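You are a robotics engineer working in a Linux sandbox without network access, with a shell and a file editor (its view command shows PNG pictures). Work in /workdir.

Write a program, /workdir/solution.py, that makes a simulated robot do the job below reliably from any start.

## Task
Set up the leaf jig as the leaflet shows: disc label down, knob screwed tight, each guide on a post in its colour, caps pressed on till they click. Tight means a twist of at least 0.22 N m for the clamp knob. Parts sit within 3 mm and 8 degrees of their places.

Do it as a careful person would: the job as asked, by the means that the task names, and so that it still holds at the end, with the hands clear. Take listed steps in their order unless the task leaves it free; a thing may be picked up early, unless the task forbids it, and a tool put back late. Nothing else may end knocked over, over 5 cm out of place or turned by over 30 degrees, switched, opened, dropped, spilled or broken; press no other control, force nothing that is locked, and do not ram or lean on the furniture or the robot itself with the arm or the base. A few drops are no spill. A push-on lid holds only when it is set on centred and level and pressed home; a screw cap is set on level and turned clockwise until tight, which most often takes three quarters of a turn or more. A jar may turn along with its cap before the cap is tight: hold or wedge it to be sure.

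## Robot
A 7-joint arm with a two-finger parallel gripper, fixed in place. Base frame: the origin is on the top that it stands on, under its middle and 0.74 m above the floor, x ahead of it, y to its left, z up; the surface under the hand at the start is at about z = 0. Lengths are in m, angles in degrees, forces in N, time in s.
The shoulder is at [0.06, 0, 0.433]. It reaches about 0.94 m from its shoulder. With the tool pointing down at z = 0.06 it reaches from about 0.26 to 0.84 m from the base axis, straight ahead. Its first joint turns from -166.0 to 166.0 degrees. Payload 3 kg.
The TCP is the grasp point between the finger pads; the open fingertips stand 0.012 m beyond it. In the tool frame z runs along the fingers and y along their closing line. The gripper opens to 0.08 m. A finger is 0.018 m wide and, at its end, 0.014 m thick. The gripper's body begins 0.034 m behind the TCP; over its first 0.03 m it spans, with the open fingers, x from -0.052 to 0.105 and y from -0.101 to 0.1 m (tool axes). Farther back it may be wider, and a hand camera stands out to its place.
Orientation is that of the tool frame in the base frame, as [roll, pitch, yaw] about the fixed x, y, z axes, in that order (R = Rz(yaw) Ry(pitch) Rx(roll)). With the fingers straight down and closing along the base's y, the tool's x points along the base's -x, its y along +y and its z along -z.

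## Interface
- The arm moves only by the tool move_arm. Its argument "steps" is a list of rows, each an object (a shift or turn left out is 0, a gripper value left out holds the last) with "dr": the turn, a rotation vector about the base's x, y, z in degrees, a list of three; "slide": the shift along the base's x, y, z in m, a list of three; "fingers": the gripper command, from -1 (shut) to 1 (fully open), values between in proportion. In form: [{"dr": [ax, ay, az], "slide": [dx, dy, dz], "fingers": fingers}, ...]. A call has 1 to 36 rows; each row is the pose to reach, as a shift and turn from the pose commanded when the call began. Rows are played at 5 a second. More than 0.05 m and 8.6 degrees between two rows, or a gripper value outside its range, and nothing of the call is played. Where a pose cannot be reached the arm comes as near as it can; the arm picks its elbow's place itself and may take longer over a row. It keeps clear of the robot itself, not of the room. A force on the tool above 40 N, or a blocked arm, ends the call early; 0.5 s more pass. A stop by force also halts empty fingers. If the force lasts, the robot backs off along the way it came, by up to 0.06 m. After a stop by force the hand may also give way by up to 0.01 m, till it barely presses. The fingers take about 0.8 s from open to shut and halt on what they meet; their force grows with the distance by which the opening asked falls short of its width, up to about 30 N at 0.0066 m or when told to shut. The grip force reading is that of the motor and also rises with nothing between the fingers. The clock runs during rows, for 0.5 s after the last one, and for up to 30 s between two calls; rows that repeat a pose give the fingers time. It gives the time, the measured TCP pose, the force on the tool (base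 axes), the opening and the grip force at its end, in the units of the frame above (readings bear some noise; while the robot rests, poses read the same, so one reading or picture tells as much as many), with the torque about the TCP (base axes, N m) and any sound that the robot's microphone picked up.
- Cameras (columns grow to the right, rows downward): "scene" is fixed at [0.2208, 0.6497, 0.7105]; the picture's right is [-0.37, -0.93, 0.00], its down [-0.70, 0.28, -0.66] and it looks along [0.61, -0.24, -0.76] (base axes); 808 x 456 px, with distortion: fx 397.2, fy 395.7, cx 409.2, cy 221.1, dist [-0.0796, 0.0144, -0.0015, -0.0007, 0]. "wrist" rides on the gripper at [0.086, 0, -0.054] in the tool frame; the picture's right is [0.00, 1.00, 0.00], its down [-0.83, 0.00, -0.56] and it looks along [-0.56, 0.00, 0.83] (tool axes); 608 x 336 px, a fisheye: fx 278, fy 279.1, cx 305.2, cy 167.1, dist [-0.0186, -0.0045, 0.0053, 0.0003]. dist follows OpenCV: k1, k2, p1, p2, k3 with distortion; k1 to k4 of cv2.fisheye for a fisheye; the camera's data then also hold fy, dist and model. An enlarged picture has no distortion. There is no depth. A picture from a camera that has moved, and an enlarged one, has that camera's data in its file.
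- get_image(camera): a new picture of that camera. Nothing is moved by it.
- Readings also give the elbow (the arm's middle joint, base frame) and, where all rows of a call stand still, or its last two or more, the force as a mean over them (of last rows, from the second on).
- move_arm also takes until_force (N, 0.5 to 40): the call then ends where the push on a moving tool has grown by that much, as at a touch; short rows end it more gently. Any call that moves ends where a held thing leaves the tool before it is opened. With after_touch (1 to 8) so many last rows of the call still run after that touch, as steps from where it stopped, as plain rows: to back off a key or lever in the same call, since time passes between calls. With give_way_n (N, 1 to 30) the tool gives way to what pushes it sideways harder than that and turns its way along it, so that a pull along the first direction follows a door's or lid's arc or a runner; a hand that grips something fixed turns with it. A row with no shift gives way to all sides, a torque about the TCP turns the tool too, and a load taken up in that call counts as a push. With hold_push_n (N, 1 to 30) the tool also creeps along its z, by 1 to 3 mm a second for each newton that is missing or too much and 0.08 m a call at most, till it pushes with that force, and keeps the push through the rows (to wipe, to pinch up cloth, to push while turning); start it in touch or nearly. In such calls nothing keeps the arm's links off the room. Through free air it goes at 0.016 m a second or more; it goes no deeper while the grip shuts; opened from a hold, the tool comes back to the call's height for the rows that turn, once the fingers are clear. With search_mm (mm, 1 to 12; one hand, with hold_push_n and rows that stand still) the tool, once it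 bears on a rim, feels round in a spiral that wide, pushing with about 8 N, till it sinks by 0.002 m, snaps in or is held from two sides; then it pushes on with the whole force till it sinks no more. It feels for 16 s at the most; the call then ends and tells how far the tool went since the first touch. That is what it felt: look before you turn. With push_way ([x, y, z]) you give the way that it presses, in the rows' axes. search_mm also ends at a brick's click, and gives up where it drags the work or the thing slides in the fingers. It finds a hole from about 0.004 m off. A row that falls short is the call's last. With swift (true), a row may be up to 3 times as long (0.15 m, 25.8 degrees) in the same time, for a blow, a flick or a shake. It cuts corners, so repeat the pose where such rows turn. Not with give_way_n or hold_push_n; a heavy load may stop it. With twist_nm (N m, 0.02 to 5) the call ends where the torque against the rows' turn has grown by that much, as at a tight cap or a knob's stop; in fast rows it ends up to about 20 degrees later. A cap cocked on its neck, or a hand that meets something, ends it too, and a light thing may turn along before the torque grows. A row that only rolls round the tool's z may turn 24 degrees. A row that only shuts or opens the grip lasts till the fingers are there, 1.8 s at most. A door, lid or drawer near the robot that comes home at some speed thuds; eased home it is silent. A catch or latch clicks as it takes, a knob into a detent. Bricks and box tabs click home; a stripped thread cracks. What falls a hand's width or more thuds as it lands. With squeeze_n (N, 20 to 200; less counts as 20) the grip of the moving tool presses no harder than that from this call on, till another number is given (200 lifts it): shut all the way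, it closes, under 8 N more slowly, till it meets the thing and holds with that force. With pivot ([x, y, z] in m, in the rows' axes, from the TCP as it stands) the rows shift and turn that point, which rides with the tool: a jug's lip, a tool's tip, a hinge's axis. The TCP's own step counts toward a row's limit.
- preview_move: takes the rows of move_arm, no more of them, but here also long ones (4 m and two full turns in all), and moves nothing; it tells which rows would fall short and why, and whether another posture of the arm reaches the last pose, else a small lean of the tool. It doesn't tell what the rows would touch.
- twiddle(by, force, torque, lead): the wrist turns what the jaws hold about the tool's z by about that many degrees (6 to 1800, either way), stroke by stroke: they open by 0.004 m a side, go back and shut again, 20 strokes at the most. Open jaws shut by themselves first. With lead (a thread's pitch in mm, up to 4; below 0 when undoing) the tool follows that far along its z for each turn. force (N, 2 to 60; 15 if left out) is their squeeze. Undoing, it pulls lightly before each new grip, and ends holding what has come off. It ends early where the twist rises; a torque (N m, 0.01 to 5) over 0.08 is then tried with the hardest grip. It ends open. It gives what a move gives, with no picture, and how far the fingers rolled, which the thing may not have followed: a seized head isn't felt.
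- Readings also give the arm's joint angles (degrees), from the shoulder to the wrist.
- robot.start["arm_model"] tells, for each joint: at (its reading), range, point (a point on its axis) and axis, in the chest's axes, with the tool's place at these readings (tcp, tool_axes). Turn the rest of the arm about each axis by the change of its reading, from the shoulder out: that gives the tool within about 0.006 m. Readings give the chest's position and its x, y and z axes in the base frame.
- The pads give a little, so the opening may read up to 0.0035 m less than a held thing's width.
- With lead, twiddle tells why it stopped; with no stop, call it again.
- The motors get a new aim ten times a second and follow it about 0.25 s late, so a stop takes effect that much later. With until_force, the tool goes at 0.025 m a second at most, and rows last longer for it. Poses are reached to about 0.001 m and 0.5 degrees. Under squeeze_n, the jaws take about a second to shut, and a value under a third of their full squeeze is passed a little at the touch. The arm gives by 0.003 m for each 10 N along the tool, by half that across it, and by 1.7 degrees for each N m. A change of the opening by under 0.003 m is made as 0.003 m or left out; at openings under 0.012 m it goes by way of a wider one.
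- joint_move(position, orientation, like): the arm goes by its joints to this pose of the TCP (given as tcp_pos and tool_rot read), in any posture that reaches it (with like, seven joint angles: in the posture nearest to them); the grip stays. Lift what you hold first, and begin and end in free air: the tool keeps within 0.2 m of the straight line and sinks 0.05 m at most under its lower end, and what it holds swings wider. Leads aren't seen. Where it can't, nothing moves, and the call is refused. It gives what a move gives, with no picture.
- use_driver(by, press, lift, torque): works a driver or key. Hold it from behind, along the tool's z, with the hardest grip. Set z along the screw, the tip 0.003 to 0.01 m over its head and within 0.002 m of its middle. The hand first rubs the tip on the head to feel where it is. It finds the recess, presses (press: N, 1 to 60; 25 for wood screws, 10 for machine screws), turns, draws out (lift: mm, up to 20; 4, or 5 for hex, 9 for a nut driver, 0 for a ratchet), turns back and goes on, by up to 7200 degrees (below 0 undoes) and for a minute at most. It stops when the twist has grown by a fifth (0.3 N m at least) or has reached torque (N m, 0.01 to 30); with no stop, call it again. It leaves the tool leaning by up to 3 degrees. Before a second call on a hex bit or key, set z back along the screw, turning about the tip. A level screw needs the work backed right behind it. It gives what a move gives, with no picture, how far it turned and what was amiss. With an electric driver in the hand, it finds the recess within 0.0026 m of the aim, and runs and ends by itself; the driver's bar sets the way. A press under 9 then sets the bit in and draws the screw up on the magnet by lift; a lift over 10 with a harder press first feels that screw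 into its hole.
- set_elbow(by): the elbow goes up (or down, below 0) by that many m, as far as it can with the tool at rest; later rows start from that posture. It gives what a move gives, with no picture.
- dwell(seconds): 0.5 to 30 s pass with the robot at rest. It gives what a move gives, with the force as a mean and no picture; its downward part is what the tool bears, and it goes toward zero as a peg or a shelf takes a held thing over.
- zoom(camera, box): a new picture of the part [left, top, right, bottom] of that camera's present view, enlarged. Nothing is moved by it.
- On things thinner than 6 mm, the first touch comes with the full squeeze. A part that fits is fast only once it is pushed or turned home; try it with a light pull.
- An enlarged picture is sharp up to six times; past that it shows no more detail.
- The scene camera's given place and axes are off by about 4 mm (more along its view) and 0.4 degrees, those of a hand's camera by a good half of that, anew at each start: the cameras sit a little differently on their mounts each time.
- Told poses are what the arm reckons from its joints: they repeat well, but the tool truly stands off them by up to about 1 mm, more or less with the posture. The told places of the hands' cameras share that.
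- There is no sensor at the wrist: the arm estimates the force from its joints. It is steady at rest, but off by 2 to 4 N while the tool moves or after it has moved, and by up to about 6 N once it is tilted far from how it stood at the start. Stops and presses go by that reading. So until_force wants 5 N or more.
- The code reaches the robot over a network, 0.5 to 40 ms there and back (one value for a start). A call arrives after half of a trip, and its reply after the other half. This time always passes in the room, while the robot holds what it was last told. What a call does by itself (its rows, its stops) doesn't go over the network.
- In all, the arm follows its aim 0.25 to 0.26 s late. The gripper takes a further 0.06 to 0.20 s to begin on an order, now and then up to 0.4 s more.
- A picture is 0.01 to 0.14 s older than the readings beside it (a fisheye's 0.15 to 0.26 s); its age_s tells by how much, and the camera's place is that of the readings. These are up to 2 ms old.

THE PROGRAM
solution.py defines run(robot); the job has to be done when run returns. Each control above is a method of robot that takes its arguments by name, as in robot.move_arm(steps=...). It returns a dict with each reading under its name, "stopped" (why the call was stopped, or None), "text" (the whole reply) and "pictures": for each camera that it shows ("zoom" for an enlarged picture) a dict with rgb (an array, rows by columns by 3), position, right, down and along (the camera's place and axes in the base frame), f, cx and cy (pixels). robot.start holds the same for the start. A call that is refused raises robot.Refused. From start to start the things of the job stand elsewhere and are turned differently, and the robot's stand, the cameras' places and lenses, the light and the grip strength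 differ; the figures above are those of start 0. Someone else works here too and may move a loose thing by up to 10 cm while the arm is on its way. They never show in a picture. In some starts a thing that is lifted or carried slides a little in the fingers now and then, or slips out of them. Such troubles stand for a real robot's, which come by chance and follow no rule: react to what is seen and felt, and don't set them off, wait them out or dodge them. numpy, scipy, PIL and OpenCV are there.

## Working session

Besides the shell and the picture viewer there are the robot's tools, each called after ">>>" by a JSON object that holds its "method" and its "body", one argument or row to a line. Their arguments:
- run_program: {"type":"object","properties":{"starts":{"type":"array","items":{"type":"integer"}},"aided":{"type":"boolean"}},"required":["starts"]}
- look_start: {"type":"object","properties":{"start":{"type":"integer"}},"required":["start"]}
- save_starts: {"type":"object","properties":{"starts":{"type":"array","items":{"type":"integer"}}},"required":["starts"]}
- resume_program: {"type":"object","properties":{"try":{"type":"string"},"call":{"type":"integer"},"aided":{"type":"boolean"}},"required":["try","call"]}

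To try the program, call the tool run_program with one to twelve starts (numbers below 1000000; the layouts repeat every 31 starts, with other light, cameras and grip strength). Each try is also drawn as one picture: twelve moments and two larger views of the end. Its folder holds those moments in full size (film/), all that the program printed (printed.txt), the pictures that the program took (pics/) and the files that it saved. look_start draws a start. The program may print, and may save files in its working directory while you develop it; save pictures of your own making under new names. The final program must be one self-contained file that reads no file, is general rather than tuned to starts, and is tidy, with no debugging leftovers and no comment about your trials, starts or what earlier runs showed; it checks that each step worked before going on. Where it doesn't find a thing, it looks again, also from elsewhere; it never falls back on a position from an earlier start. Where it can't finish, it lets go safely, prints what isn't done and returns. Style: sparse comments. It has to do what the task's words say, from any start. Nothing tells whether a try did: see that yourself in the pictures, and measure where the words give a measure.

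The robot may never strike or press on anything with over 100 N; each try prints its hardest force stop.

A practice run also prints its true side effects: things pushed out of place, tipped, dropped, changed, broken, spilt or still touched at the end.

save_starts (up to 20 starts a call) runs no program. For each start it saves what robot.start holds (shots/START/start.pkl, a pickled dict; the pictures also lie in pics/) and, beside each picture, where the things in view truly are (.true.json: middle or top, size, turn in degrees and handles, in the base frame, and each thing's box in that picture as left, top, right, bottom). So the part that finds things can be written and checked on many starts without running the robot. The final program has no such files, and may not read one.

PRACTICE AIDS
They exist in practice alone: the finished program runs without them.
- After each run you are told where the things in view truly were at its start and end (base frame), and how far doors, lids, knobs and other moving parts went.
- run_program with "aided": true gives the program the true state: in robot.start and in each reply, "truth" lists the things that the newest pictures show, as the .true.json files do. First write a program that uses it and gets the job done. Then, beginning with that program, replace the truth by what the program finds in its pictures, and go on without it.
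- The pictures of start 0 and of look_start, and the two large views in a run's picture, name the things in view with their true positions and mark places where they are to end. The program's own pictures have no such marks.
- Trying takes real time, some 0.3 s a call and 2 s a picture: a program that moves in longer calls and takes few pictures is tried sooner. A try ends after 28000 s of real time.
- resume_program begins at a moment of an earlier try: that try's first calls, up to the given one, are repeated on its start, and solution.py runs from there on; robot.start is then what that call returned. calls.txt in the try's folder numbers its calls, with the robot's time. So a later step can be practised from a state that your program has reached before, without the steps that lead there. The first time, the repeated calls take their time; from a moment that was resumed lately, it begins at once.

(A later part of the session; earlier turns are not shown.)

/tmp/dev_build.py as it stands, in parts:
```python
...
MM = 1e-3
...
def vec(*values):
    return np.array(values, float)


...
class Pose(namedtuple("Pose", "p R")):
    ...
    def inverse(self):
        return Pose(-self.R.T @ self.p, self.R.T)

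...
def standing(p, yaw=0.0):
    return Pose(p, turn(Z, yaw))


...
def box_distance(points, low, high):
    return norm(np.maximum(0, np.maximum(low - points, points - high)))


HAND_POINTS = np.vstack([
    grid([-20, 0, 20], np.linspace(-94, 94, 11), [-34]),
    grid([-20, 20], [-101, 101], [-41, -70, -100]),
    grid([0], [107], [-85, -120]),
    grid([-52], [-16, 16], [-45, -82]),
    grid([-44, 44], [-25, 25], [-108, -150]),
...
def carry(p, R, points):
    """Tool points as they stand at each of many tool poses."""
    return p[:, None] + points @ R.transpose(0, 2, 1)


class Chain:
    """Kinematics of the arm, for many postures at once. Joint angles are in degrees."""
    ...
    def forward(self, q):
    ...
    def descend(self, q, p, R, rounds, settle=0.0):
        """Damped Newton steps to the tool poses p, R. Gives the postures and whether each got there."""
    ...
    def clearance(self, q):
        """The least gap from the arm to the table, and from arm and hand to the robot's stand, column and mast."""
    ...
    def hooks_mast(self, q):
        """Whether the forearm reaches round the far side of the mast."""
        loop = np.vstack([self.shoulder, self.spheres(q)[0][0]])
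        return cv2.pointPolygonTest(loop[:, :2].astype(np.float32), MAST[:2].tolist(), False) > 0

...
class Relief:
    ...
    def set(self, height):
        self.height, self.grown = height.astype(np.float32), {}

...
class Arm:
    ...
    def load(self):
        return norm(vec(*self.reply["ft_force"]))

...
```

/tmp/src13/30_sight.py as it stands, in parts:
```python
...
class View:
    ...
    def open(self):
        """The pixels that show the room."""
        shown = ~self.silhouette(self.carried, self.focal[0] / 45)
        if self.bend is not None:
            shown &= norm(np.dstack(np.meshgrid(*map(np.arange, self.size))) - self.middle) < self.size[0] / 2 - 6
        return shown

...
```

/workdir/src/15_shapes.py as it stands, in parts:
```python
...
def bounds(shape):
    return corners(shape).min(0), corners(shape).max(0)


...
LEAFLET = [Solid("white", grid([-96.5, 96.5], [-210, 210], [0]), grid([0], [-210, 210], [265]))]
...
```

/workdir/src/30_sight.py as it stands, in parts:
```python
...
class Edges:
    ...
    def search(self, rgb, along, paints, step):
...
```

```bash
cd /workdir; cat runs/041_start159/printed.txt | head -40; grep -n -i "block" runs/041_start159/trace.txt | head -20; cat dev/tr.sh; cat src/20_chain.py
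```

```text
Trying again: the arm didn't get there (stopped in row 3: the arm was blocked (arm near the robot's body); the commanded pose is now the measured one)
Trying again: the arm didn't get there (stopped in row 2: the arm was blocked (arm near the robot's body); the commanded pose is now the measured one)
Trying again: the arm didn't get there (stopped in row 2: the arm was blocked (arm near the robot's body); the commanded pose is now the measured one)
Trying again: the arm didn't get there (stopped in row 2: the arm was blocked (arm near the robot's body); the commanded pose is now the measured one)
Trying again: the arm didn't get there (stopped in row 2: the arm was blocked (arm near the robot's body); the commanded pose is now the measured one)
Trying again: the arm didn't get there (stopped in row 2: the arm was blocked (arm near the robot's body); the commanded pose is now the measured one)
Trying again: the knob is no longer where it was
Trying again: the red guide has turned in the fingers
The leaf jig is set up.
calls 805 wall 1240 cpu 85
3:   1   . move_arm  [-92.9 404.3 329.4] F [-0.1 -0.9  1.2] w 0.0801 0.0 q  stopped in row 3: the arm was blocked (arm near the robot's body); the commanded pose is now the measured one 
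4:   1  ! survey Trouble("the arm didn't get there (stopped in row 3: the arm was blocked (arm near the robot's body); the commanded pose is now the measured one)")
5:   1 ! get_bearings Trouble("the arm didn't get there (stopped in row 3: the arm was blocked (arm near the robot's body); the commanded pose is now the measured one)")
9:   3   . move_arm  [-92.9 404.3 329.1] F [ 0.6 -0.7  1. ] w 0.0801 0.0 q  stopped in row 2: the arm was blocked (arm near the robot's body); the commanded pose is now the measured one 
10:   3  ! survey Trouble("the arm didn't get there (stopped in row 2: the arm was blocked (arm near the robot's body); the commanded pose is now the measured one)")
11:   3 ! get_bearings Trouble("the arm didn't get there (stopped in row 2: the arm was blocked (arm near the robot's body); the commanded pose is now the measured one)")
15:   5   . move_arm  [-92.9 404.2 329.1] F [ 0.2 -0.4  1.2] w 0.0801 0.0 q  stopped in row 2: the arm was blocked (arm near the robot's body); the commanded pose is now the measured one 
16:   5  ! survey Trouble("the arm didn't get there (stopped in row 2: the arm was blocked (arm near the robot's body); the commanded pose is now the measured one)")
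17:   5 ! get_bearings Trouble("the arm didn't get there (stopped in row 2: the arm was blocked (arm near the robot's body); the commanded pose is now the measured one)")
21:   7   . move_arm  [-92.9 404.1 329.5] F [-1.  -0.9  1.2] w 0.0801 0.0 q  stopped in row 2: the arm was blocked (arm near the robot's body); the commanded pose is now the measured one 
22:   7  ! survey Trouble("the arm didn't get there (stopped in row 2: the arm was blocked (arm near the robot's body); the commanded pose is now the measured one)")
23:   7 ! get_bearings Trouble("the arm didn't get there (stopped in row 2: the arm was blocked (arm near the robot's body); the commanded pose is now the measured one)")
27:   9   . move_arm  [-92.9 404.1 329.4] F [0.  0.  1.3] w 0.0801 0.0 q  stopped in row 2: the arm was blocked (arm near the robot's body); the commanded pose is now the measured one 
28:   9  ! survey Trouble("the arm didn't get there (stopped in row 2: the arm was blocked (arm near the robot's body); the commanded pose is now the measured one)")
29:   9 ! get_bearings Trouble("the arm didn't get there (stopped in row 2: the arm was blocked (arm near the robot's body); the commanded pose is now the measured one)")
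33:  11   . move_arm  [-92.9 404.1 329.5] F [-0.2 -0.9  1. ] w 0.0801 0.0 q  stopped in row 2: the arm was blocked (arm near the robot's body); the commanded pose is now the measured one 
34:  11  ! survey Trouble("the arm didn't get there (stopped in row 2: the arm was blocked (arm near the robot's body); the commanded pose is now the measured one)")
35:  11 ! get_bearings Trouble("the arm didn't get there (stopped in row 2: the arm was blocked (arm near the robot's body); the commanded pose is now the measured one)")
#!/bin/bash
# tr.sh RUN from to [all]
f=/workdir/runs/$1/trace.txt
if [ -z "$4" ]; then awk -v a=$2 -v b=$3 '$1>=a && $1<=b' $f | grep -v "joint_move\|\. move_arm  \[.*q   $\|> find \|= find \|follow_jig\|check_hold\|> let_go\|> hover_over\|> choose_grasp\|> back_off\|! pick\|> close_on" | cut -c1-215
else awk -v a=$2 -v b=$3 '$1>=a && $1<=b' $f | cut -c1-215; fi


# ---------------------------------------------------------------- the robot's own body

def box_distance(points, low, high):
    return norm(np.maximum(0, np.maximum(low - points, points - high)))


HAND_POINTS = np.vstack([
    grid([-20, 0, 20], np.linspace(-94, 94, 11), [-34]),
    grid([-20, 20], [-101, 101], [-41, -70, -100]),
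    grid([0], [107], [-85, -120]),
    grid([-52], [-16, 16], [-45, -82]),
    grid([-44, 44], [-25, 25], [-108, -150]),
    grid([10, 55], [-92], [-112, -140]),
    grid([94], [-14, 14], [-48]), grid([108], [-14, 14], [-68]), grid([74], [-14, 14], [-62]),
])
STAND = vec(-0.21, -0.135, 0.0), vec(0.152, 0.222, 0.1)
MAST = vec(-0.17, 0.17, 0.0)
BALL = np.vstack([ring(1000, 0, 8), ring(707, -707, 6), -Z])


def finger_points(width):
    one = np.vstack([grid([-8.8, -3, 3, 8.8], [0, 4.8, 9.6, 14.4], [12]), grid([-9, 9], [0, 7, 14.5], [6, 0, -6]),
                     grid([-10, 0, 10], [20], [-14]), grid([-11, 0, 11], [27], [-23])]) + width / 2 * Y
    return np.vstack([one, one * vec(1, -1, 1)])


def carry(p, R, points):
    """Tool points as they stand at each of many tool poses."""
    return p[:, None] + points @ R.transpose(0, 2, 1)


class Chain:
    """Kinematics of the arm, for many postures at once. Joint angles are in degrees."""

    def __init__(self, start):
        model = start["arm_model"]
        chest = Pose(vec(*start["chest position"]), np.array(start["chest axes"]).T)
        self.at = np.array(model["at"])
        self.low, self.high = np.array(model["range"]).T
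        self.points = chest @ np.array(model["point"])
        self.axes = unit(np.array(model["axis"]) @ chest.R.T)
        self.tool = chest @ Pose(vec(*model["tcp"]), Rotation.from_matrix(np.array(model["tool_axes"]).T).as_matrix())
        self.shoulder = self.points[0]

    def forward(self, q):
        q = np.atleast_2d(q)
        R, t = np.tile(np.eye(3), (len(q), 1, 1)), np.zeros((len(q), 3))
        points, axes = np.empty((2, len(q), 7, 3))
        for j in range(7):
            axes[:, j], points[:, j] = R @ self.axes[j], R @ self.points[j] + t
            S = Rotation.from_rotvec(axes[:, j] * (q[:, j] - self.at[j])[:, None], degrees=True).as_matrix()
            R, t = S @ R, np.einsum("nij,nj->ni", S, t - points[:, j]) + points[:, j]
        return R @ self.tool.p + t, R @ self.tool.R, points, axes

    def poses(self, q):
        return [Pose(p, R) for p, R in zip(*self.forward(q)[:2])]

    def descend(self, q, p, R, rounds, settle=0.0):
        """Damped Newton steps to the tool poses p, R. Gives the postures and whether each got there."""
        q = q.copy()
        for k in range(rounds + 1):
            at, axes_now, points, axes = self.forward(q)
            error = np.hstack([p - at, 0.2 * Rotation.from_matrix(R @ axes_now.transpose(0, 2, 1)).as_rotvec()])
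            if k == rounds:
                return q, norm(error) < 0.5 * MM
            J = np.concatenate([np.cross(axes, at[:, None] - points), 0.2 * axes], axis=2)
            J[(q <= self.low + 1) | (q >= self.high - 1)] *= 0.1
            damping = 1e-5 + 0.05 * norm(error) ** 2
            inverse = J @ np.linalg.inv(J.transpose(0, 2, 1) @ J + damping[:, None, None] * np.eye(6))
            drift = -self.awkwardness(q)[1] * settle * (k < rounds - 6)
            step = np.einsum("nij,nj->ni", inverse, error - np.einsum("nij,ni->nj", J, drift)) + drift
            step = np.degrees(step)
            q = np.clip(q + step / np.maximum(1, np.abs(step).max(1) / 25)[:, None], self.low + 1, self.high - 1)

    def awkwardness(self, q):
        """A cost for a swung elbow, a twisted forearm and joints near their stops, and its gradient."""
        weights = vec(0, 0, 1, 0, 0.25, 0, 0)
        over = np.radians(np.maximum(0, q - self.high + 25) + np.minimum(0, q - self.low - 25))
        a = np.radians(q)
        return (weights * a ** 2 + 6 * over ** 2).sum(-1), 2 * weights * a + 12 * over

    def spheres(self, q):
        """Centres and radii of balls that cover the forearm and the wrist."""
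        p, R, points, axes = self.forward(q)
        elbow, wrist, head, side = points[:, 3], points[:, 5], p - 0.21 * R[:, :, 2], axes[:, 5]
        back = -axes[:, 4] * np.sign(self.axes[4] @ (self.points[5] - self.points[3]))
        centres = [elbow, wrist + 0.3 * back, wrist + 0.2 * back + 0.03 * side, wrist + 0.1 * back + 0.07 * side,
                   wrist + 0.07 * side, wrist, head, head + 0.06 * R[:, :, 2]]
        return np.stack(centres, 1), vec(0.09, 0.07, 0.06, 0.045, 0.06, 0.055, 0.055, 0.046)

    def clearance(self, q):
        """The least gap from the arm to the table, and from arm and hand to the robot's stand, column and mast."""
        p, R = self.forward(q)[:2]
        centres, radii = self.spheres(q)
        body = np.concatenate([centres, carry(p, R, HAND_POINTS)], axis=1)
        reach = np.concatenate([radii, np.zeros(len(HAND_POINTS))])
        column = box_distance(body, flat(self.shoulder), self.shoulder) - 0.075
        gaps = np.minimum.reduce([column, box_distance(body, *STAND), norm(flat(body - MAST)) - 0.06]) - reach
        return np.minimum(gaps.min(1), (centres[:, :, 2] - radii).min(1) - 0.03)

    def hooks_mast(self, q):
        """Whether the forearm reaches round the far side of the mast."""
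        loop = np.vstack([self.shoulder, self.spheres(q)[0][0]])
        return cv2.pointPolygonTest(loop[:, :2].astype(np.float32), MAST[:2].tolist(), False) > 0

    def solve(self, poses):
        """The best posture for each tool pose and its cost, which is infinite where there is none."""
        p, R = np.array([t.p for t in poses]), np.array([t.R for t in poses])
        away = p - 0.2 * R[:, :, 2] - self.shoulder
        bearing = np.degrees(np.arctan2(away[:, 1], away[:, 0]))
        starts = [(0, 0, 35), (-25, 70, 50), (25, -70, 50), (0, 140, 50), (0, -140, 50)]
        q = np.array([[b + swing_by, 35, -swing_by, 110, twist, bend, 0] for swing_by, twist, bend in starts
                      for b in bearing])
        p, R = np.tile(p, (len(starts), 1)), np.tile(R, (len(starts), 1, 1))
        _, now, _, axes = self.forward(q)
        roll = np.arctan2((np.cross(now[:, :, 0], R[:, :, 0]) * axes[:, 6]).sum(1), (now[:, :, 0] * R[:, :, 0]).sum(1))
        middle = (self.low[6] + self.high[6]) / 2
        q[:, 6] = (np.degrees(roll) - middle + 180) % 360 - 180 + middle
        q, reached = self.descend(np.clip(q, self.low + 5, self.high - 5), p, R, 36, 0.1)
        gap = self.clearance(q)
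        cost = self.awkwardness(q)[0] + np.maximum(0, 1 - gap / 0.04) ** 2 + np.maximum(0, 50 - q[:, 3]) ** 2 / 400
        cost = np.where(reached & (gap > 0.006), cost, np.inf).reshape(len(starts), -1)
        return q.reshape(len(starts), -1, 7)[cost.argmin(0), np.arange(len(poses))], cost.min(0)
```

```bash
cd /workdir; grep -l -i "near the robot" runs/03[5-9]*/printed.txt runs/04*/printed.txt; for f in runs/039*/printed.txt runs/04*/printed.txt; do grep -h "Trying again" $f; done | sed 's/Trying again: //' | sed -E 's/(red|blue|green|yellow|orange|white|purple) //' | sort | uniq -c | sort -rn
```

```text
runs/041_start159/printed.txt
      9 there is no clear way to the knob
      7 the guide is no longer where it was
      7 the arm didn't get there (the held thing left the tool; the commanded pose is now the measuone)
      6 the arm didn't get there (stopped in row 6: the held thing left the tool; the commanded pose is now the measuone)
      5 the cap is no longer where it was
      5 the arm didn't get there (stopped in row 2: the arm was blocked (arm near the robot's body); the commanded pose is now the measuone)
      4 the arm didn't get there (stopped in row 5: the held thing left the tool; the commanded pose is now the measuone)
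      4 the arm didn't get there (it fell short)
      3 there is no room to set the cap down
      3 the knob is no longer where it was
      2 there is no clear way
      2 the guide has turned in the fingers
      2 the guide didn't go on
      2 the disc didn't go over the spindle
      1 there is no room to set the knob down
      1 the fingers met something on the way to the cap
      1 the arm didn't get there (stopped in row 4: the held thing left the tool; the commanded pose is now the measuone)
      1 the arm didn't get there (stopped in row 3: the held thing left the tool; the commanded pose is now the measuone)
      1 the arm didn't get there (stopped in row 3: the arm was blocked (arm near the robot's body); the commanded pose is now the measuone)
```

```bash
cd /workdir; sed -n 1,70p runs/041_start159/trace.txt | cut -c1-200; ls runs/041_start159 runs/041_start159/film | head -40; head -30 runs/041_start159/calls.txt | cut -c1-250
```

```text
   0 > get_bearings
   0  > survey
   1   . move_arm  [-92.9 404.3 329.4] F [-0.1 -0.9  1.2] w 0.0801 0.0 q  stopped in row 3: the arm was blocked (arm near the robot's body); the commanded pose is now the measured one 
   1  ! survey Trouble("the arm didn't get there (stopped in row 3: the arm was blocked (arm near the robot's body); the commanded pose is now the measured one)")
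   1 ! get_bearings Trouble("the arm didn't get there (stopped in row 3: the arm was blocked (arm near the robot's body); the commanded pose is now the measured one)")
   1 > back_off
   2 > get_bearings
   2  > survey
   3   . move_arm  [-92.9 404.3 329.1] F [ 0.6 -0.7  1. ] w 0.0801 0.0 q  stopped in row 2: the arm was blocked (arm near the robot's body); the commanded pose is now the measured one 
   3  ! survey Trouble("the arm didn't get there (stopped in row 2: the arm was blocked (arm near the robot's body); the commanded pose is now the measured one)")
   3 ! get_bearings Trouble("the arm didn't get there (stopped in row 2: the arm was blocked (arm near the robot's body); the commanded pose is now the measured one)")
   3 > back_off
   4 > get_bearings
   4  > survey
   5   . move_arm  [-92.9 404.2 329.1] F [ 0.2 -0.4  1.2] w 0.0801 0.0 q  stopped in row 2: the arm was blocked (arm near the robot's body); the commanded pose is now the measured one 
   5  ! survey Trouble("the arm didn't get there (stopped in row 2: the arm was blocked (arm near the robot's body); the commanded pose is now the measured one)")
   5 ! get_bearings Trouble("the arm didn't get there (stopped in row 2: the arm was blocked (arm near the robot's body); the commanded pose is now the measured one)")
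   5 > back_off
   6 > get_bearings
   6  > survey
   7   . move_arm  [-92.9 404.1 329.5] F [-1.  -0.9  1.2] w 0.0801 0.0 q  stopped in row 2: the arm was blocked (arm near the robot's body); the commanded pose is now the measured one 
   7  ! survey Trouble("the arm didn't get there (stopped in row 2: the arm was blocked (arm near the robot's body); the commanded pose is now the measured one)")
   7 ! get_bearings Trouble("the arm didn't get there (stopped in row 2: the arm was blocked (arm near the robot's body); the commanded pose is now the measured one)")
   7 > back_off
   8 > get_bearings
   8  > survey
   9   . move_arm  [-92.9 404.1 329.4] F [0.  0.  1.3] w 0.0801 0.0 q  stopped in row 2: the arm was blocked (arm near the robot's body); the commanded pose is now the measured one 
   9  ! survey Trouble("the arm didn't get there (stopped in row 2: the arm was blocked (arm near the robot's body); the commanded pose is now the measured one)")
   9 ! get_bearings Trouble("the arm didn't get there (stopped in row 2: the arm was blocked (arm near the robot's body); the commanded pose is now the measured one)")
   9 > back_off
  10 > get_bearings
  10  > survey
  11   . move_arm  [-92.9 404.1 329.5] F [-0.2 -0.9  1. ] w 0.0801 0.0 q  stopped in row 2: the arm was blocked (arm near the robot's body); the commanded pose is now the measured one 
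  11  ! survey Trouble("the arm didn't get there (stopped in row 2: the arm was blocked (arm near the robot's body); the commanded pose is now the measured one)")
  11 ! get_bearings Trouble("the arm didn't get there (stopped in row 2: the arm was blocked (arm near the robot's body); the commanded pose is now the measured one)")
  11 > back_off
  12 > get_bearings
  12  > survey
  13   . move_arm  [-92.9 403.9 340.1] F [ 0.3 -0.2 -0.6] w 0.0801 0.1 q   
  14   . joint_move  [386.2 279.9 341.8] F [-1.1  0.2  0.3] w 0.0801 0.1 q [ 30 -12  12 146  -3  48  22]  
  15   . joint_move  [ 432.1 -215.6  339.7] F [ 0.1  0.1 -0.4] w 0.0801 0.0 q [-26 -10   0 145 -15  51 -62]  
  18   . joint_move  [488.3 -29.7 339.8] F [-0.8 -1.4 -0.2] w 0.0801 0.1 q [ -1 -11   1 145 -15  51 -62]  
  21   . joint_move  [458.5 161.4 340. ] F [ 0.4 -1.9  0.3] w 0.0801 0.0 q [ 25 -11   1 145 -15  51 -62]  
  24   . joint_move  [347.4 319.7 340.3] F [ 0.6 -1.5  1.4] w 0.0801 0.1 q [ 49 -11   2 145 -14  51 -62]  
  27   . joint_move  [177.9 413.3 340.2] F [0.5 0.1 0.4] w 0.0801 0.2 q [ 75 -11   3 145 -14  51 -62]  
  30   . joint_move  [-15.2 423.  340.4] F [2.3 0.6 0.4] w 0.0801 0.1 q [101 -11   2 145 -14  51 -62]  
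  33   . joint_move  [-14.  420.1 337.2] F [ 0.3  0.1 -0.1] w 0.0801 0.1 q [ 98 -11   2 145   0  50   0]  
  34   . joint_move  [-14.9 423.4 340.2] F [ 1.  -1.3 -0.4] w 0.0801 0.0 q [ 94 -11   3 145  16  51  61]  
  37   . joint_move  [178.7 413.4 340.3] F [-0.3  0.1  0.7] w 0.0801 0.1 q [ 69 -10   1 145  15  51  61]  
  40   . joint_move  [347.6 319.  340. ] F [0.4 0.1 1.6] w 0.0801 0.1 q [ 44 -11   0 145  15  51  62]  
  43   . joint_move  [458.6 160.1 339.1] F [0.1 0.6 0.6] w 0.0801 0.0 q [ 19 -11  -1 145  15  50  62]  
  46   . joint_move  [489.1 -29.3 340.5] F [ 0.7 -0.4  1. ] w 0.0801 0.1 q [ -6 -11  -1 144  14  51  62]  
  49   . joint_move  [ 431.9 -214.6  340. ] F [ 0.9 -0.1  0.1] w 0.0801 0.1 q [-32 -11  -1 145  15  51  62]  
  51  = survey [12] 3.7s
  51  > find_leaflet [12]
  51     fit Fit(<[538.8 464.2   0. ] tilt 0.0@11 x@-176.0> s=0.28 sup=-182) moved [ -0.2 -16.9   0. ] [-0.  0.  0.]
  51    leaflet <[538.8 464.2   0. ] tilt 0.0@11 x@-176.0>
  51  > find_jig [12]
  51   = hunches [[<[264.2 460.4   0. ] tilt 0.0@0 x@132.0>,V],[<[589.4 345.3   0. ] tilt 0.0@0 x@6.0>,V],[<[522.1 319.8   0. ] tilt 0.0@0 x@138.0>,V]] 0.9s
  52   . joint_move  [411.4 137.  275.8] F [ 1.2 -0.5  0.4] w 0.0801 0.1 q [ 13  -6   3 149  21  53  43]  
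  53   . joint_move  [301.3 472.6 181.3] F [ 0.5 -0.6  1. ] w 0.0801 0.0 q [ 53  34   4 108  19  67  26]  
  56   . joint_move  [319.5 456.1 168.4] F [-1.4 -1.1  0.9] w 0.0801 0.0 q [ 55  28   4 121   8  46 -41]  
  57   . joint_move  [318.5 450.2 176.3] F [0.8 0.2 0.1] w 0.0801 0.0 q [  63   22   -2  133    2   25 -111]  
  60   . joint_move  [274.6 513.7 176.3] F [-0.3 -2.   0.3] w 0.0801 0.1 q [  55   26   11  125  -10   29 -185]  
  63   . joint_move  [291.5 470.1 175.1] F [-0.4 -0.4 -0.1] w 0.0801 0.0 q [  57   23    6  132   -5   26 -132]  
  64   . joint_move  [305.6 425.1 176. ] F [ 0.1  1.  -0.2] w 0.0801 0.1 q [ 58  19   2 139  -1  23 -78]  
  67   . joint_move  [268.5 464.1 211.2] F [0.3 0.1 0.1] w 0.0801 0.1 q [  44   18   21  134  -12   34 -141]  
  68   . joint_move  [245.4 512.2 176. ] F [ 0.3 -1.2  0. ] w 0.0801 0.1 q [  32   31   36  126  -34   33 -196]  
  71   . joint_move  [300.  515.8 199.8] F [-1.1 -0.8 -0.7] w 0.0801 0.0 q [  43   30   22  114  -14   50 -182]  
  72   . joint_move  [328.7 535.8 151.1] F [-0.5 -0.8  1.1] w 0.0801 0.2 q [  62   41    0  100    5   57 -170]  
runs/041_start159:
calls.txt
cases.pkl
film
film.png
pics
printed.txt
replies.pkl
solution.py
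trace.txt

runs/041_start159/film:
00_0s.png
01_33s.png
02_72s.png
03_131s.png
04_184s.png
05_259s.png
06_358s.png
07_584s.png
08_759s.png
09_934s.png
10_1091s.png
11_1240s.png
1 1.6 s move_arm
2 2.6 s dwell
3 3.4 s move_arm
4 4.4 s dwell
5 5.2 s move_arm
6 6.2 s dwell
7 7.0 s move_arm
8 8.0 s dwell
9 8.8 s move_arm
10 9.8 s dwell
11 10.6 s move_arm
12 11.6 s dwell
13 12.9 s move_arm
14 16.3 s joint_move
15 19.0 s joint_move
16 20.1 s dwell
17 20.1 s get_image
18 21.8 s joint_move
19 22.8 s dwell
20 22.9 s get_image
21 24.5 s joint_move
22 25.6 s dwell
23 25.6 s get_image
24 27.1 s joint_move
25 28.1 s dwell
26 28.2 s get_image
27 29.8 s joint_move
28 30.8 s dwell
29 30.9 s get_image
30 32.5 s joint_move
```

```bash
cd /workdir/dev; cat replay.py | head -60; ls ../shots | wc -l; python3 - <<'E'
import pickle,numpy as np
r=pickle.load(open('/workdir/runs/041_start159/replies.pkl','rb'))
print(type(r),len(r))
for x in r[:16]:
    try:
        print({k:(np.round(v,3).tolist() if k in('tcp_pos','tool_rot','joint angles','elbow','ft_force') else v) for k,v in x.items() if k in('tcp_pos','tool_rot','joint angles','elbow','ft_force','stopped')})
    except Exception as e: print(type(x), str(x)[:600])
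E
```

```text
"""replay.py RUN [stop_call] : feeds recorded replies to the current sources; use from other scripts via play()"""
import pickle,glob,sys,os
REPLAY=True
_own=globals().get('OWN')
_src=open(glob.glob(f'/workdir/runs/{_own}')[0]+'/solution.py').read().split('# ======== DEV TRACE')[0] if _own else ''.join(open(f).read() for f in sorted(glob.glob('/workdir/src/*.py')))
exec(_src+open('/workdir/dev/trace.py').read())
from util import save
class Stop(BaseException): pass
class Fake:
    class Refused(Exception): pass
    def __init__(s,run,stop):
        s.run=run; s.rec=pickle.load(open(run+'/replies.pkl','rb')); s.n=0; s.stop=stop; s.start=s.fill(s.rec[0],0)
        s.files=sorted((int(os.path.basename(f).split('_')[0]),f) for f in glob.glob(run+'/pics/*.png') if not os.path.basename(f).startswith('000'))
    def fill(s,r,n):
        for c,p in r.get('pictures',{}).items():
            f=f'{s.run}/pics/000_{c}.png' if n==0 else s.files.pop(0)[1]
            p['rgb']=cv2.imread(f)[:,:,::-1].copy()
        return r
    def __getattr__(s,name):
        def call(**k):
            s.n+=1
            if s.n>s.stop or s.n>=len(s.rec): raise Stop('end')
            nm,kk,r=s.rec[s.n]
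            if nm!=name: raise Stop(f'diverged at {s.n}: {name} vs {nm}')
            if isinstance(r,str): raise s.Refused(r)
            return s.fill(r,s.n)
        return call
JOBS=[]
_init=Job.__init__
def _i(self,robot): _init(self,robot); JOBS.append(self)
Job.__init__=_i
_RUN=run
def play(run,stop=10**9):
    run=f'/workdir/runs/{run}'
    try: _RUN(Fake(run,stop))
    except Stop as e:
        import sys; print(e); tb=sys.exc_info()[2]; fr={}
        while tb: fr[tb.tb_frame.f_code.co_name]=tb.tb_frame.f_locals; tb=tb.tb_next
        return JOBS[-1],fr
    return JOBS[-1],{}
def heights(r,k=2,top=TALL):
    im=cv2.applyColorMap((np.sqrt(np.minimum(1,r.height/top))*255).astype(np.uint8),cv2.COLORMAP_JET)[::-1,::-1,::-1]
    return cv2.resize(im,None,fx=k,fy=k,interpolation=cv2.INTER_NEAREST)
COL=dict(green=(0,160,0),wood=(200,160,90),white=(255,255,255),red=(255,0,0),bluish=(0,200,255),blue=(0,0,255),brass=(255,255,0),black=(255,0,255))
def lab(v):
    im=np.full(v.rgb.shape,70,np.uint8)
    for k,c in COL.items(): im[v.masks[k]]=c
    im[~v.unhidden]=v.rgb[~v.unhidden]
    return im
def draw(v,scene,k=1):
    im=cv2.resize(np.clip(v.rgb*1.3,0,255).astype(np.uint8),None,fx=k,fy=k,interpolation=cv2.INTER_CUBIC)
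    for shape,pose in scene:
        if pose is None: continue
        pts=visible_outline(shape,pose,[s for s in v.carried if s[0] is not shape],v.camera.p)[0]
        for u in ((v.pixels(pose@pts)+.5)*k-.5).round().astype(int): cv2.circle(im,tuple(int(a) for a in u),1,(255,255,0),-1)
    return im
def show_fits(a,b,cols=4,w=400):
    ims=[]
    for n,shape,pose,views in _S['fits']:
        if a<=n<=b:
31
<class 'list'> 806
{'stopped': None, 'tcp_pos': [-0.093, 0.405, 0.301], 'tool_rot': [180.0, 0.0, -180.0], 'ft_force': [0.0, 0.0, 0.0], 'joint angles': [68.4, -10.0, 43.2, 148.7, 10.8, 39.1, 102.8], 'elbow': [0.009, 0.025, 0.755]}
<class 'tuple'> ('move_arm', {'steps': [{'slide': [0.0, 0.0, 0.01965], 'dr': [0.0, 0.0, 0.0]}, {'slide': [0.0, 0.0, 0.0393], 'dr': [0.0, 0.0, 0.0]}, {'slide': [0.0, 0.0, 0.0393], 'dr': [0.0, 0.0, 0.0]}]}, {'stopped': "stopped in row 3: the arm was blocked (arm near the robot's body); the commanded pose is now the measured one", 'text': "t: 1.6\ntcp_pos: [-0.0929, 0.4043, 0.3294]\ntool_rot: [180.0, 0.0, -180.0]\nft_force: [-0.1, -0.9, 1.2]\nwrist_torque: [-0.24, -0.02, 0.13]\nwidth: 0.0801\ngripper_force: 0.0\njoint angles: [79.6, -12.8, 31.6, 147.4, 9.6, 43.9, 103.5]\nelbow: [0.0171, 0.0059, 0.7572]\njoints a
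<class 'tuple'> ('dwell', {'seconds': 0.5}, {'stopped': None, 'text': 't: 2.6\ntcp_pos: [-0.0928, 0.4043, 0.3293]\ntool_rot: [180.0, 0.0, -180.0]\nft_force: [-0.2, -0.8, 1.4]\nmean force: [-0.22, -0.94, 1.41]\nwrist_torque: [-0.24, -0.02, 0.13]\nwidth: 0.0801\ngripper_force: 0.0\njoint angles: [79.6, -12.8, 31.6, 147.5, 9.6, 43.9, 103.6]\nelbow: [0.0171, 0.0059, 0.7572]\nchest position: [-0.0002, -0.0001, 0.433]\nchest axes: [[1.0, 0.0, 0.0], [0.0, 1.0, 0.0], [0.0, 0.0, 1.0]]\nstops so far: 1', 't': 2.6, 'tcp_pos': [-0.0928, 0.4043, 0.3293], 'tool_rot': [180.0, 0.0, -180.0], 'ft_force': [-0.2, -0.8, 1.4], 'me
<class 'tuple'> ('move_arm', {'steps': [{'slide': [0.0, 0.0, 0.010599999999999998], 'dr': [0.0, 0.0, 0.0]}, {'slide': [0.0, 0.0, 0.010599999999999998], 'dr': [0.0, 0.0, 0.0]}]}, {'stopped': "stopped in row 2: the arm was blocked (arm near the robot's body); the commanded pose is now the measured one", 'text': "t: 3.4\ntcp_pos: [-0.0929, 0.4043, 0.3291]\ntool_rot: [180.0, 0.0, -180.0]\nft_force: [0.6, -0.7, 1.0]\nwrist_torque: [-0.28, 0.0, 0.19]\nwidth: 0.0801\ngripper_force: 0.0\njoint angles: [79.5, -12.8, 31.7, 147.5, 9.7, 43.9, 103.5]\nelbow: [0.0171, 0.0059, 0.7572]\njoints allow a turn about the tool's z
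<class 'tuple'> ('dwell', {'seconds': 0.5}, {'stopped': None, 'text': 't: 4.4\ntcp_pos: [-0.0928, 0.4043, 0.3292]\ntool_rot: [180.0, 0.0, -180.0]\nft_force: [0.7, -0.7, 1.0]\nmean force: [0.73, -0.73, 0.96]\nwrist_torque: [-0.31, 0.01, 0.15]\nwidth: 0.0801\ngripper_force: 0.0\njoint angles: [79.5, -12.8, 31.7, 147.5, 9.7, 43.9, 103.5]\nelbow: [0.0171, 0.0059, 0.7572]\nchest position: [-0.0002, -0.0001, 0.433]\nchest axes: [[1.0, 0.0, 0.0], [0.0, 1.0, 0.0], [0.0, 0.0, 1.0]]\nstops so far: 2', 't': 4.4, 'tcp_pos': [-0.0928, 0.4043, 0.3292], 'tool_rot': [180.0, 0.0, -180.0], 'ft_force': [0.7, -0.7, 1.0], 'mean f
<class 'tuple'> ('move_arm', {'steps': [{'slide': [0.0, 0.0, 0.01090000000000002], 'dr': [0.0, 0.0, 0.0]}, {'slide': [0.0, 0.0, 0.01090000000000002], 'dr': [0.0, 0.0, 0.0]}]}, {'stopped': "stopped in row 2: the arm was blocked (arm near the robot's body); the commanded pose is now the measured one", 'text': "t: 5.2\ntcp_pos: [-0.0929, 0.4042, 0.3291]\ntool_rot: [180.0, 0.0, -180.0]\nft_force: [0.2, -0.4, 1.2]\nwrist_torque: [-0.25, 0.01, 0.04]\nwidth: 0.0801\ngripper_force: 0.0\njoint angles: [79.4, -12.8, 31.8, 147.5, 9.7, 43.9, 103.5]\nelbow: [0.0171, 0.0059, 0.7572]\njoints allow a turn about the tool's z 
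<class 'tuple'> ('dwell', {'seconds': 0.5}, {'stopped': None, 'text': 't: 6.2\ntcp_pos: [-0.0929, 0.4043, 0.3292]\ntool_rot: [180.0, 0.0, -180.0]\nft_force: [-0.2, -0.5, 1.1]\nmean force: [0.04, -0.42, 1.15]\nwrist_torque: [-0.25, -0.04, 0.04]\nwidth: 0.0801\ngripper_force: 0.0\njoint angles: [79.4, -12.8, 31.8, 147.5, 9.7, 43.9, 103.5]\nelbow: [0.0171, 0.0059, 0.7572]\nchest position: [-0.0002, -0.0001, 0.433]\nchest axes: [[1.0, 0.0, 0.0], [0.0, 1.0, 0.0], [0.0, 0.0, 1.0]]\nstops so far: 3', 't': 6.2, 'tcp_pos': [-0.0929, 0.4043, 0.3292], 'tool_rot': [180.0, 0.0, -180.0], 'ft_force': [-0.2, -0.5, 1.1], 'mea
<class 'tuple'> ('move_arm', {'steps': [{'slide': [0.0, 0.0, 0.01090000000000002], 'dr': [0.0, 0.0, 0.0]}, {'slide': [0.0, 0.0, 0.01090000000000002], 'dr': [0.0, 0.0, 0.0]}]}, {'stopped': "stopped in row 2: the arm was blocked (arm near the robot's body); the commanded pose is now the measured one", 'text': "t: 7.0\ntcp_pos: [-0.0929, 0.4041, 0.3295]\ntool_rot: [180.0, 0.0, -180.0]\nft_force: [-1.0, -0.9, 1.2]\nwrist_torque: [-0.03, -0.12, 0.17]\nwidth: 0.0801\ngripper_force: 0.0\njoint angles: [79.3, -12.9, 31.8, 147.5, 9.8, 44.0, 103.5]\nelbow: [0.0171, 0.0059, 0.7572]\njoints allow a turn about the tool's 
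<class 'tuple'> ('dwell', {'seconds': 0.5}, {'stopped': None, 'text': 't: 8.0\ntcp_pos: [-0.0929, 0.4041, 0.3295]\ntool_rot: [180.0, 0.0, -180.0]\nft_force: [-0.9, -0.9, 1.0]\nmean force: [-0.91, -1.01, 1.15]\nwrist_torque: [-0.04, -0.12, 0.17]\nwidth: 0.0801\ngripper_force: 0.0\njoint angles: [79.3, -12.9, 31.8, 147.5, 9.8, 44.0, 103.5]\nelbow: [0.0171, 0.0059, 0.7572]\nchest position: [-0.0002, -0.0001, 0.433]\nchest axes: [[1.0, 0.0, 0.0], [0.0, 1.0, 0.0], [0.0, 0.0, 1.0]]\nstops so far: 4', 't': 8.0, 'tcp_pos': [-0.0929, 0.4041, 0.3295], 'tool_rot': [180.0, 0.0, -180.0], 'ft_force': [-0.9, -0.9, 1.0], 'me
<class 'tuple'> ('move_arm', {'steps': [{'slide': [0.0, 0.0, 0.01050000000000001], 'dr': [0.0, 0.0, 0.0]}, {'slide': [0.0, 0.0, 0.01050000000000001], 'dr': [0.0, 0.0, 0.0]}]}, {'stopped': "stopped in row 2: the arm was blocked (arm near the robot's body); the commanded pose is now the measured one", 'text': "t: 8.8\ntcp_pos: [-0.0929, 0.4041, 0.3294]\ntool_rot: [180.0, 0.0, -180.0]\nft_force: [0.0, 0.0, 1.3]\nwrist_torque: [0.03, -0.06, 0.2]\nwidth: 0.0801\ngripper_force: 0.0\njoint angles: [79.3, -12.9, 31.9, 147.5, 9.8, 44.0, 103.4]\nelbow: [0.0171, 0.0059, 0.7572]\njoints allow a turn about the tool's z of
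<class 'tuple'> ('dwell', {'seconds': 0.5}, {'stopped': None, 'text': 't: 9.8\ntcp_pos: [-0.0929, 0.4041, 0.3295]\ntool_rot: [180.0, 0.0, -180.0]\nft_force: [0.2, -0.1, 1.2]\nmean force: [0.2, -0.16, 1.33]\nwrist_torque: [0.05, -0.03, 0.19]\nwidth: 0.0801\ngripper_force: 0.1\njoint angles: [79.3, -12.9, 31.9, 147.5, 9.8, 44.0, 103.4]\nelbow: [0.0171, 0.0059, 0.7572]\nchest position: [-0.0002, -0.0001, 0.433]\nchest axes: [[1.0, 0.0, 0.0], [0.0, 1.0, 0.0], [0.0, 0.0, 1.0]]\nstops so far: 5', 't': 9.8, 'tcp_pos': [-0.0929, 0.4041, 0.3295], 'tool_rot': [180.0, 0.0, -180.0], 'ft_force': [0.2, -0.1, 1.2], 'mean fo
<class 'tuple'> ('move_arm', {'steps': [{'slide': [0.0, 0.0, 0.010599999999999998], 'dr': [0.0, 0.0, 0.0]}, {'slide': [0.0, 0.0, 0.010599999999999998], 'dr': [0.0, 0.0, 0.0]}]}, {'stopped': "stopped in row 2: the arm was blocked (arm near the robot's body); the commanded pose is now the measured one", 'text': "t: 10.6\ntcp_pos: [-0.0929, 0.4041, 0.3295]\ntool_rot: [180.0, 0.0, -180.0]\nft_force: [-0.2, -0.9, 1.0]\nwrist_torque: [-0.13, -0.08, 0.14]\nwidth: 0.0801\ngripper_force: 0.0\njoint angles: [79.2, -12.9, 32.0, 147.5, 9.8, 44.0, 103.4]\nelbow: [0.0171, 0.0059, 0.7572]\njoints allow a turn about the tool
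<class 'tuple'> ('dwell', {'seconds': 0.5}, {'stopped': None, 'text': 't: 11.6\ntcp_pos: [-0.0929, 0.4041, 0.3295]\ntool_rot: [180.0, 0.0, -180.0]\nft_force: [0.0, -0.9, 1.1]\nmean force: [-0.19, -0.85, 1.15]\nwrist_torque: [-0.12, -0.1, 0.14]\nwidth: 0.0801\ngripper_force: 0.0\njoint angles: [79.2, -12.9, 32.0, 147.5, 9.8, 44.0, 103.4]\nelbow: [0.0171, 0.0059, 0.7572]\nchest position: [-0.0002, -0.0001, 0.433]\nchest axes: [[1.0, 0.0, 0.0], [0.0, 1.0, 0.0], [0.0, 0.0, 1.0]]\nstops so far: 6', 't': 11.6, 'tcp_pos': [-0.0929, 0.4041, 0.3295], 'tool_rot': [180.0, 0.0, -180.0], 'ft_force': [0.0, -0.9, 1.1], 'mea
<class 'tuple'> ('move_arm', {'steps': [{'slide': [0.0, 0.0, 0.01050000000000001], 'dr': [0.0, 0.0, 0.0]}, {'slide': [0.0, 0.0, 0.01050000000000001], 'dr': [0.0, 0.0, 0.0]}]}, {'stopped': None, 'text': "t: 12.9\ntcp_pos: [-0.0929, 0.4039, 0.3401]\ntool_rot: [180.0, 0.0, -180.0]\nft_force: [0.3, -0.2, -0.6]\nwrist_torque: [-0.03, -0.14, -0.07]\nwidth: 0.0801\ngripper_force: 0.1\njoint angles: [85.8, -13.4, 25.1, 147.0, 8.0, 45.5, 104.8]\nelbow: [0.025, 0.002, 0.7578]\njoints allow a turn about the tool's z of: [10.0, -320.0]\nchest position: [-0.0002, -0.0001, 0.433]\nchest axes: [[1.0, 0.0, 0.0], [0.0, 1.0, 0
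<class 'tuple'> ('joint_move', {'position': [0.38594935000416986, 0.2800604398772718, 0.3416249981048903], 'orientation': [-174.44478111335727, -0.34527552485843854, -157.33779550317806], 'like': [29.488046108076134, -12.03107140646273, 12.757785627398313, 145.80593760847435, -3.3512762316261053, 48.142359049986254, 21.531330551485425]}, {'stopped': None, 'text': 't: 16.3\ntcp_pos: [0.3862, 0.2799, 0.3418]\ntool_rot: [-174.6, -0.1, -157.3]\nft_force: [-1.1, 0.2, 0.3]\nwrist_torque: [-0.03, -0.08, -0.02]\nwidth: 0.0801\ngripper_force: 0.1\njoint angles: [29.8, -12.2, 12.4, 146.0, -3.4, 47.8, 21.5]\nelbow: [0.0
<class 'tuple'> ('joint_move', {'position': [0.43219092362730865, -0.21509999999999996, 0.34], 'orientation': [-180.0, -11.999999999999991, -135.0], 'like': [-26.844557917373912, -10.604324176437594, 0.40012108447328787, 144.63956920717555, -14.652847821286645, 50.75843114943903, -61.679263790737]}, {'stopped': None, 'text': 't: 19.0\ntcp_pos: [0.4321, -0.2156, 0.3397]\ntool_rot: [179.9, -12.0, -134.8]\nft_force: [0.1, 0.1, -0.4]\nwrist_torque: [-0.08, 0.1, 0.06]\nwidth: 0.0801\ngripper_force: 0.0\njoint angles: [-26.4, -10.5, -0.2, 144.6, -14.7, 50.8, -61.9]\nelbow: [0.0811, -0.0111, 0.7589]\nchest position:
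```

>>> {"method": "look_start", "body": {
  "start": 159
}}

```text
t: 0.0
tcp_pos: [-0.0932, 0.4047, 0.3007]
tool_rot: [180.0, 0.0, -180.0]
ft_force: [0.0, 0.0, 0.0]
wrist_torque: [0.0, 0.0, 0.0]
width: 0.0801
gripper_force: 0.1
joint angles: [68.4, -10.0, 43.2, 148.7, 10.8, 39.1, 102.8]
elbow: [0.0092, 0.0251, 0.7551]
chest position: [-0.0002, -0.0001, 0.433]
chest axes: [[1.0, 0.0, 0.0], [0.0, 1.0, 0.0], [0.0, 0.0, 1.0]]
pictures: runs/042_start159/pics/000_scene.png, runs/042_start159/pics/000_wrist.png
```

View /workdir/runs/042_start159/pics/000_scene.png

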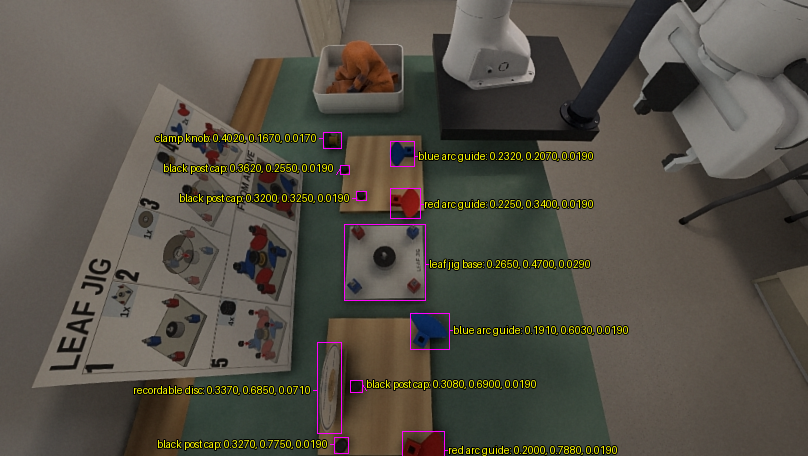

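```bash
cd /workdir/dev; cat > s0.py <<'E'
exec(open('replay.py').read())
rows=[]
for f in glob.glob('/workdir/shots/*/start.pkl'):
    s=pickle.load(open(f,'rb')); rows.append((int(f.split('/')[-2]),'shot',s))
for f in glob.glob('/workdir/runs/*/replies.pkl'):
    r=pickle.load(open(f,'rb'))
    n=int(f.split('start')[1].split('/')[0])
    if r[0].get('t',1)==0: rows.append((n,f.split('/')[-2],r[0]))
seen=set()
for n,w,s in sorted(rows,key=lambda r:(r[0]%31,r[0])):
    if n in seen: continue
    seen.add(n)
    c=Chain(s); q=vec(*s['joint angles'])
    if s['tcp_pos'][0]<0.15 or c.clearance(q)[0]<0.06:
        print(n%31,n,w,np.round(s['tcp_pos'],3),q,'clear',np.round(c.clearance(q),3),c.hooks_mast(q))
E
python3 s0.py
```

```text
2 157 041_start157 [0.1 0.4 0.3] [ 71.8  -5.2  13.  149.    1.9  36.2  83.2] clear [0.1] False
4 128 036_start128 [-0.1  0.5  0.3] [126.7  11.2 -18.5 131.3   5.7  38.2 104. ] clear [0.] False
4 159 041_start159 [-0.1  0.4  0.3] [ 68.4 -10.   43.2 148.7  10.8  39.1 102.8] clear [-0.] False
6 130 036_start130 [-0.1  0.5  0.3] [129.2  16.6 -24.7 127.9  11.4  37.5  96.3] clear [0.] False
7 38 019_start38 [-0.1  0.4  0.3] [ 72.7 -17.5  35.4 147.4  13.6  47.8  97.6] clear [-0.] False
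7 162 041_start162 [0.  0.5 0.3] [ 94.7   2.9  -0.2 137.9   0.1  39.2  94.4] clear [0.1] False
10 10 shot [0.  0.4 0.3] [ 65.6 -24.4  29.1 154.3  15.5  48.5  81.9] clear [0.] False
10 103 020_start103 [-0.1  0.5  0.3] [125.8   6.7 -17.6 141.1   4.   32.5 105.1] clear [0.] False
10 134 036_start134 [-0.   0.5  0.3] [123.6  10.3 -24.2 123.6   5.7  47.2  95.9] clear [0.] False
11 104 020_start104 [-0.1  0.3  0.3] [ 47.4 -48.   76.5 158.2  60.4  56.2  73.1] clear [-0.1] True
11 166 041_start166 [-0.   0.5  0.2] [126.7   9.8 -27.  139.4   8.6  32.2  92.7] clear [0.] False
13 13 shot [0.1 0.6 0.3] [ 97.3  10.7  -8.3 125.4   2.2  44.   87.6] clear [0.1] False
13 106 020_start106 [0.1 0.4 0.2] [ 77.8  -3.9   2.9 155.6   0.4  28.4  80.3] clear [0.1] False
16 140 038_start140 [-0.   0.4  0.4] [ 52.3 -23.8  49.3 148.   23.3  50.5  83.7] clear [-0.] False
20 144 039_start144 [0.  0.4 0.3] [ 59.   -6.3  37.1 151.5   6.9  33.7  90.2] clear [0.1] False
21 21 shot [0.1 0.5 0.3] [ 91.5   7.5  -2.3 126.2   0.4  46.3  89. ] clear [0.1] False
21 145 038_start145 [0.  0.5 0.3] [ 90.8   1.6   1.4 147.    0.   31.3  92.2] clear [0.1] False
24 117 028_start117 [0.1 0.4 0.3] [ 71.4 -19.9  17.1 159.    8.9  40.4  80.8] clear [0.1] False
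27 151 039_start151 [0.  0.5 0.3] [ 91.5   3.    0.  128.4   0.   48.7  91.5] clear [0.1] False
29 60 020_start60 [0.1 0.4 0.3] [ 78.3  -2.5   1.6 152.7   0.1  29.7  79.8] clear [0.1] False
```

```bash
cd /workdir/dev; grep -n "^TALL\|CLUTTER" ../src/15_shapes.py ../src/30_sight.py | head; cat > s0.py <<'E'
exec(open('replay.py').read())
import re
np.set_printoptions(precision=3,suppress=True,linewidth=200)
rows=[]
for f in sorted(glob.glob('/workdir/runs/*/replies.pkl'))[::-1]:
    r=pickle.load(open(f,'rb'))
    n=int(f.split('start')[1].split('/')[0])
    if r[0].get('t',1)==0: rows.append((n,os.path.dirname(f),r[0]))
seen=set()
for n,w,s in sorted(rows,key=lambda r:(r[0]%31,r[0])):
    if n in seen: continue
    seen.add(n)
    c=Chain(s); q=vec(*s['joint angles'])
    if c.clearance(q)[0]<0.06:
        qs=np.array([q-vec(d,0,0,0,0,0,0) for d in (0,5,10,15,20)])
        m=re.search(r'leaflet <\[(.*?)\] tilt.*x@(.*?)>',open(w+'/trace.txt').read())
        d=None
        if m:
            L=standing(vec(*m.group(1).split())*MM,float(m.group(2)))
            p,R=c.forward(qs)[:2]
            d=box_distance(L.inverse@carry(p,R,HAND_POINTS),*bounds(LEAFLET)).min(1)
        p,R=c.forward(q)[:2]
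        up,ok=c.descend(q[None],p+max(0,0.34-p[0,2])*Z,R,12)
        print(n%31,n,vec(*s['tcp_pos']),'clear',c.clearance(qs),'up',c.clearance(up),c.hooks_mast(q),'leaflet',d)
E
python3 s0.py; grep -n "class Relief" -A22 ../src/30_sight.py
```

```text
../src/15_shapes.py:72:POST_RADIUS, BOARD, CLUTTER, TALL = 77.15 * MM, 12 * MM, 0.13, 0.27
4 128 [-0.104  0.503  0.27 ] clear [0.018 0.034 0.044 0.056 0.067] up [0.024] False leaflet [0.493 0.447 0.401 0.355 0.303]
4 159 [-0.093  0.405  0.301] clear [-0.023 -0.004  0.016  0.036  0.056] up [-0.033] False leaflet [0.491 0.454 0.417 0.38  0.338]
6 130 [-0.076  0.529  0.252] clear [0.006 0.018 0.031 0.045 0.059] up [0.035] False leaflet [0.382 0.383 0.386 0.387 0.386]
7 38 [-0.071  0.405  0.349] clear [-0.022 -0.004  0.013  0.03   0.048] up [-0.022] False leaflet [0.449 0.415 0.38  0.345 0.311]
10 10 [0.034 0.384 0.347] clear [0.022 0.035 0.049 0.064 0.075] up [0.022] False leaflet [0.364 0.332 0.301 0.271 0.24 ]
10 103 [-0.088  0.458  0.252] clear [0.019 0.043 0.06  0.069 0.079] up [0.024] False leaflet [0.466 0.425 0.383 0.341 0.299]
10 134 [-0.036  0.549  0.323] clear [0.041 0.051 0.062 0.073 0.085] up [0.047] False leaflet [0.424 0.377 0.329 0.283 0.238]
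11 104 [-0.093  0.323  0.272] clear [-0.064 -0.065 -0.081 -0.101 -0.1  ] up [-0.071] True leaflet [0.48  0.45  0.419 0.388 0.358]
11 166 [-0.016  0.484  0.243] clear [0.04  0.05  0.061 0.071 0.083] up [0.065] False leaflet [0.402 0.36  0.317 0.274 0.231]
16 140 [-0.022  0.41   0.351] clear [-0.029 -0.012  0.005  0.019  0.027] up [-0.029] False leaflet None
20 144 [0.021 0.421 0.274] clear [0.051 0.071 0.091 0.095 0.099] up [0.023] False leaflet [0.344 0.307 0.272 0.237 0.195]
391:class Relief:
392-    """For each cell of a map, the height up to which something may stand there."""
393-
394-    LEVELS = vec(0, 4, 8, 12, 16, 20, 25, 31, 38, 46, 55, 65, 78, 92, 110, 130, 155, 180, 210, 240) * MM
395-
396-    def __init__(self, middle, half, step):
397-        count = round(2 * half / step) + 1
398-        self.low, self.step = flat(middle - half), step
399-        self.cells = self.low + step * np.dstack([*np.indices((count, count)), np.zeros((count, count))])
400-        self.height = np.full((count, count), TALL, np.float32)
401-        self.grown = {}
402-
403-    def carve(self, view):
404-        """What a sight line to the bare floor passes through is free."""
405-        height, near = self.height.copy(), self.distance(view.camera.p) < 2 * view.camera.p[2]
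406-        for z in self.LEVELS[self.LEVELS < view.camera.p[2]]:
407-            todo = near & (height > z + 1e-6)
408-            free = view.sample(view.floor, self.cells[todo] + z * Z, np.inf) <= z + 1e-6
409-            height[todo] = np.where(free, z, height[todo])
410-        self.set(height)
411-
412-    def distance(self, point):
413-        return norm(self.cells - flat(point))
```

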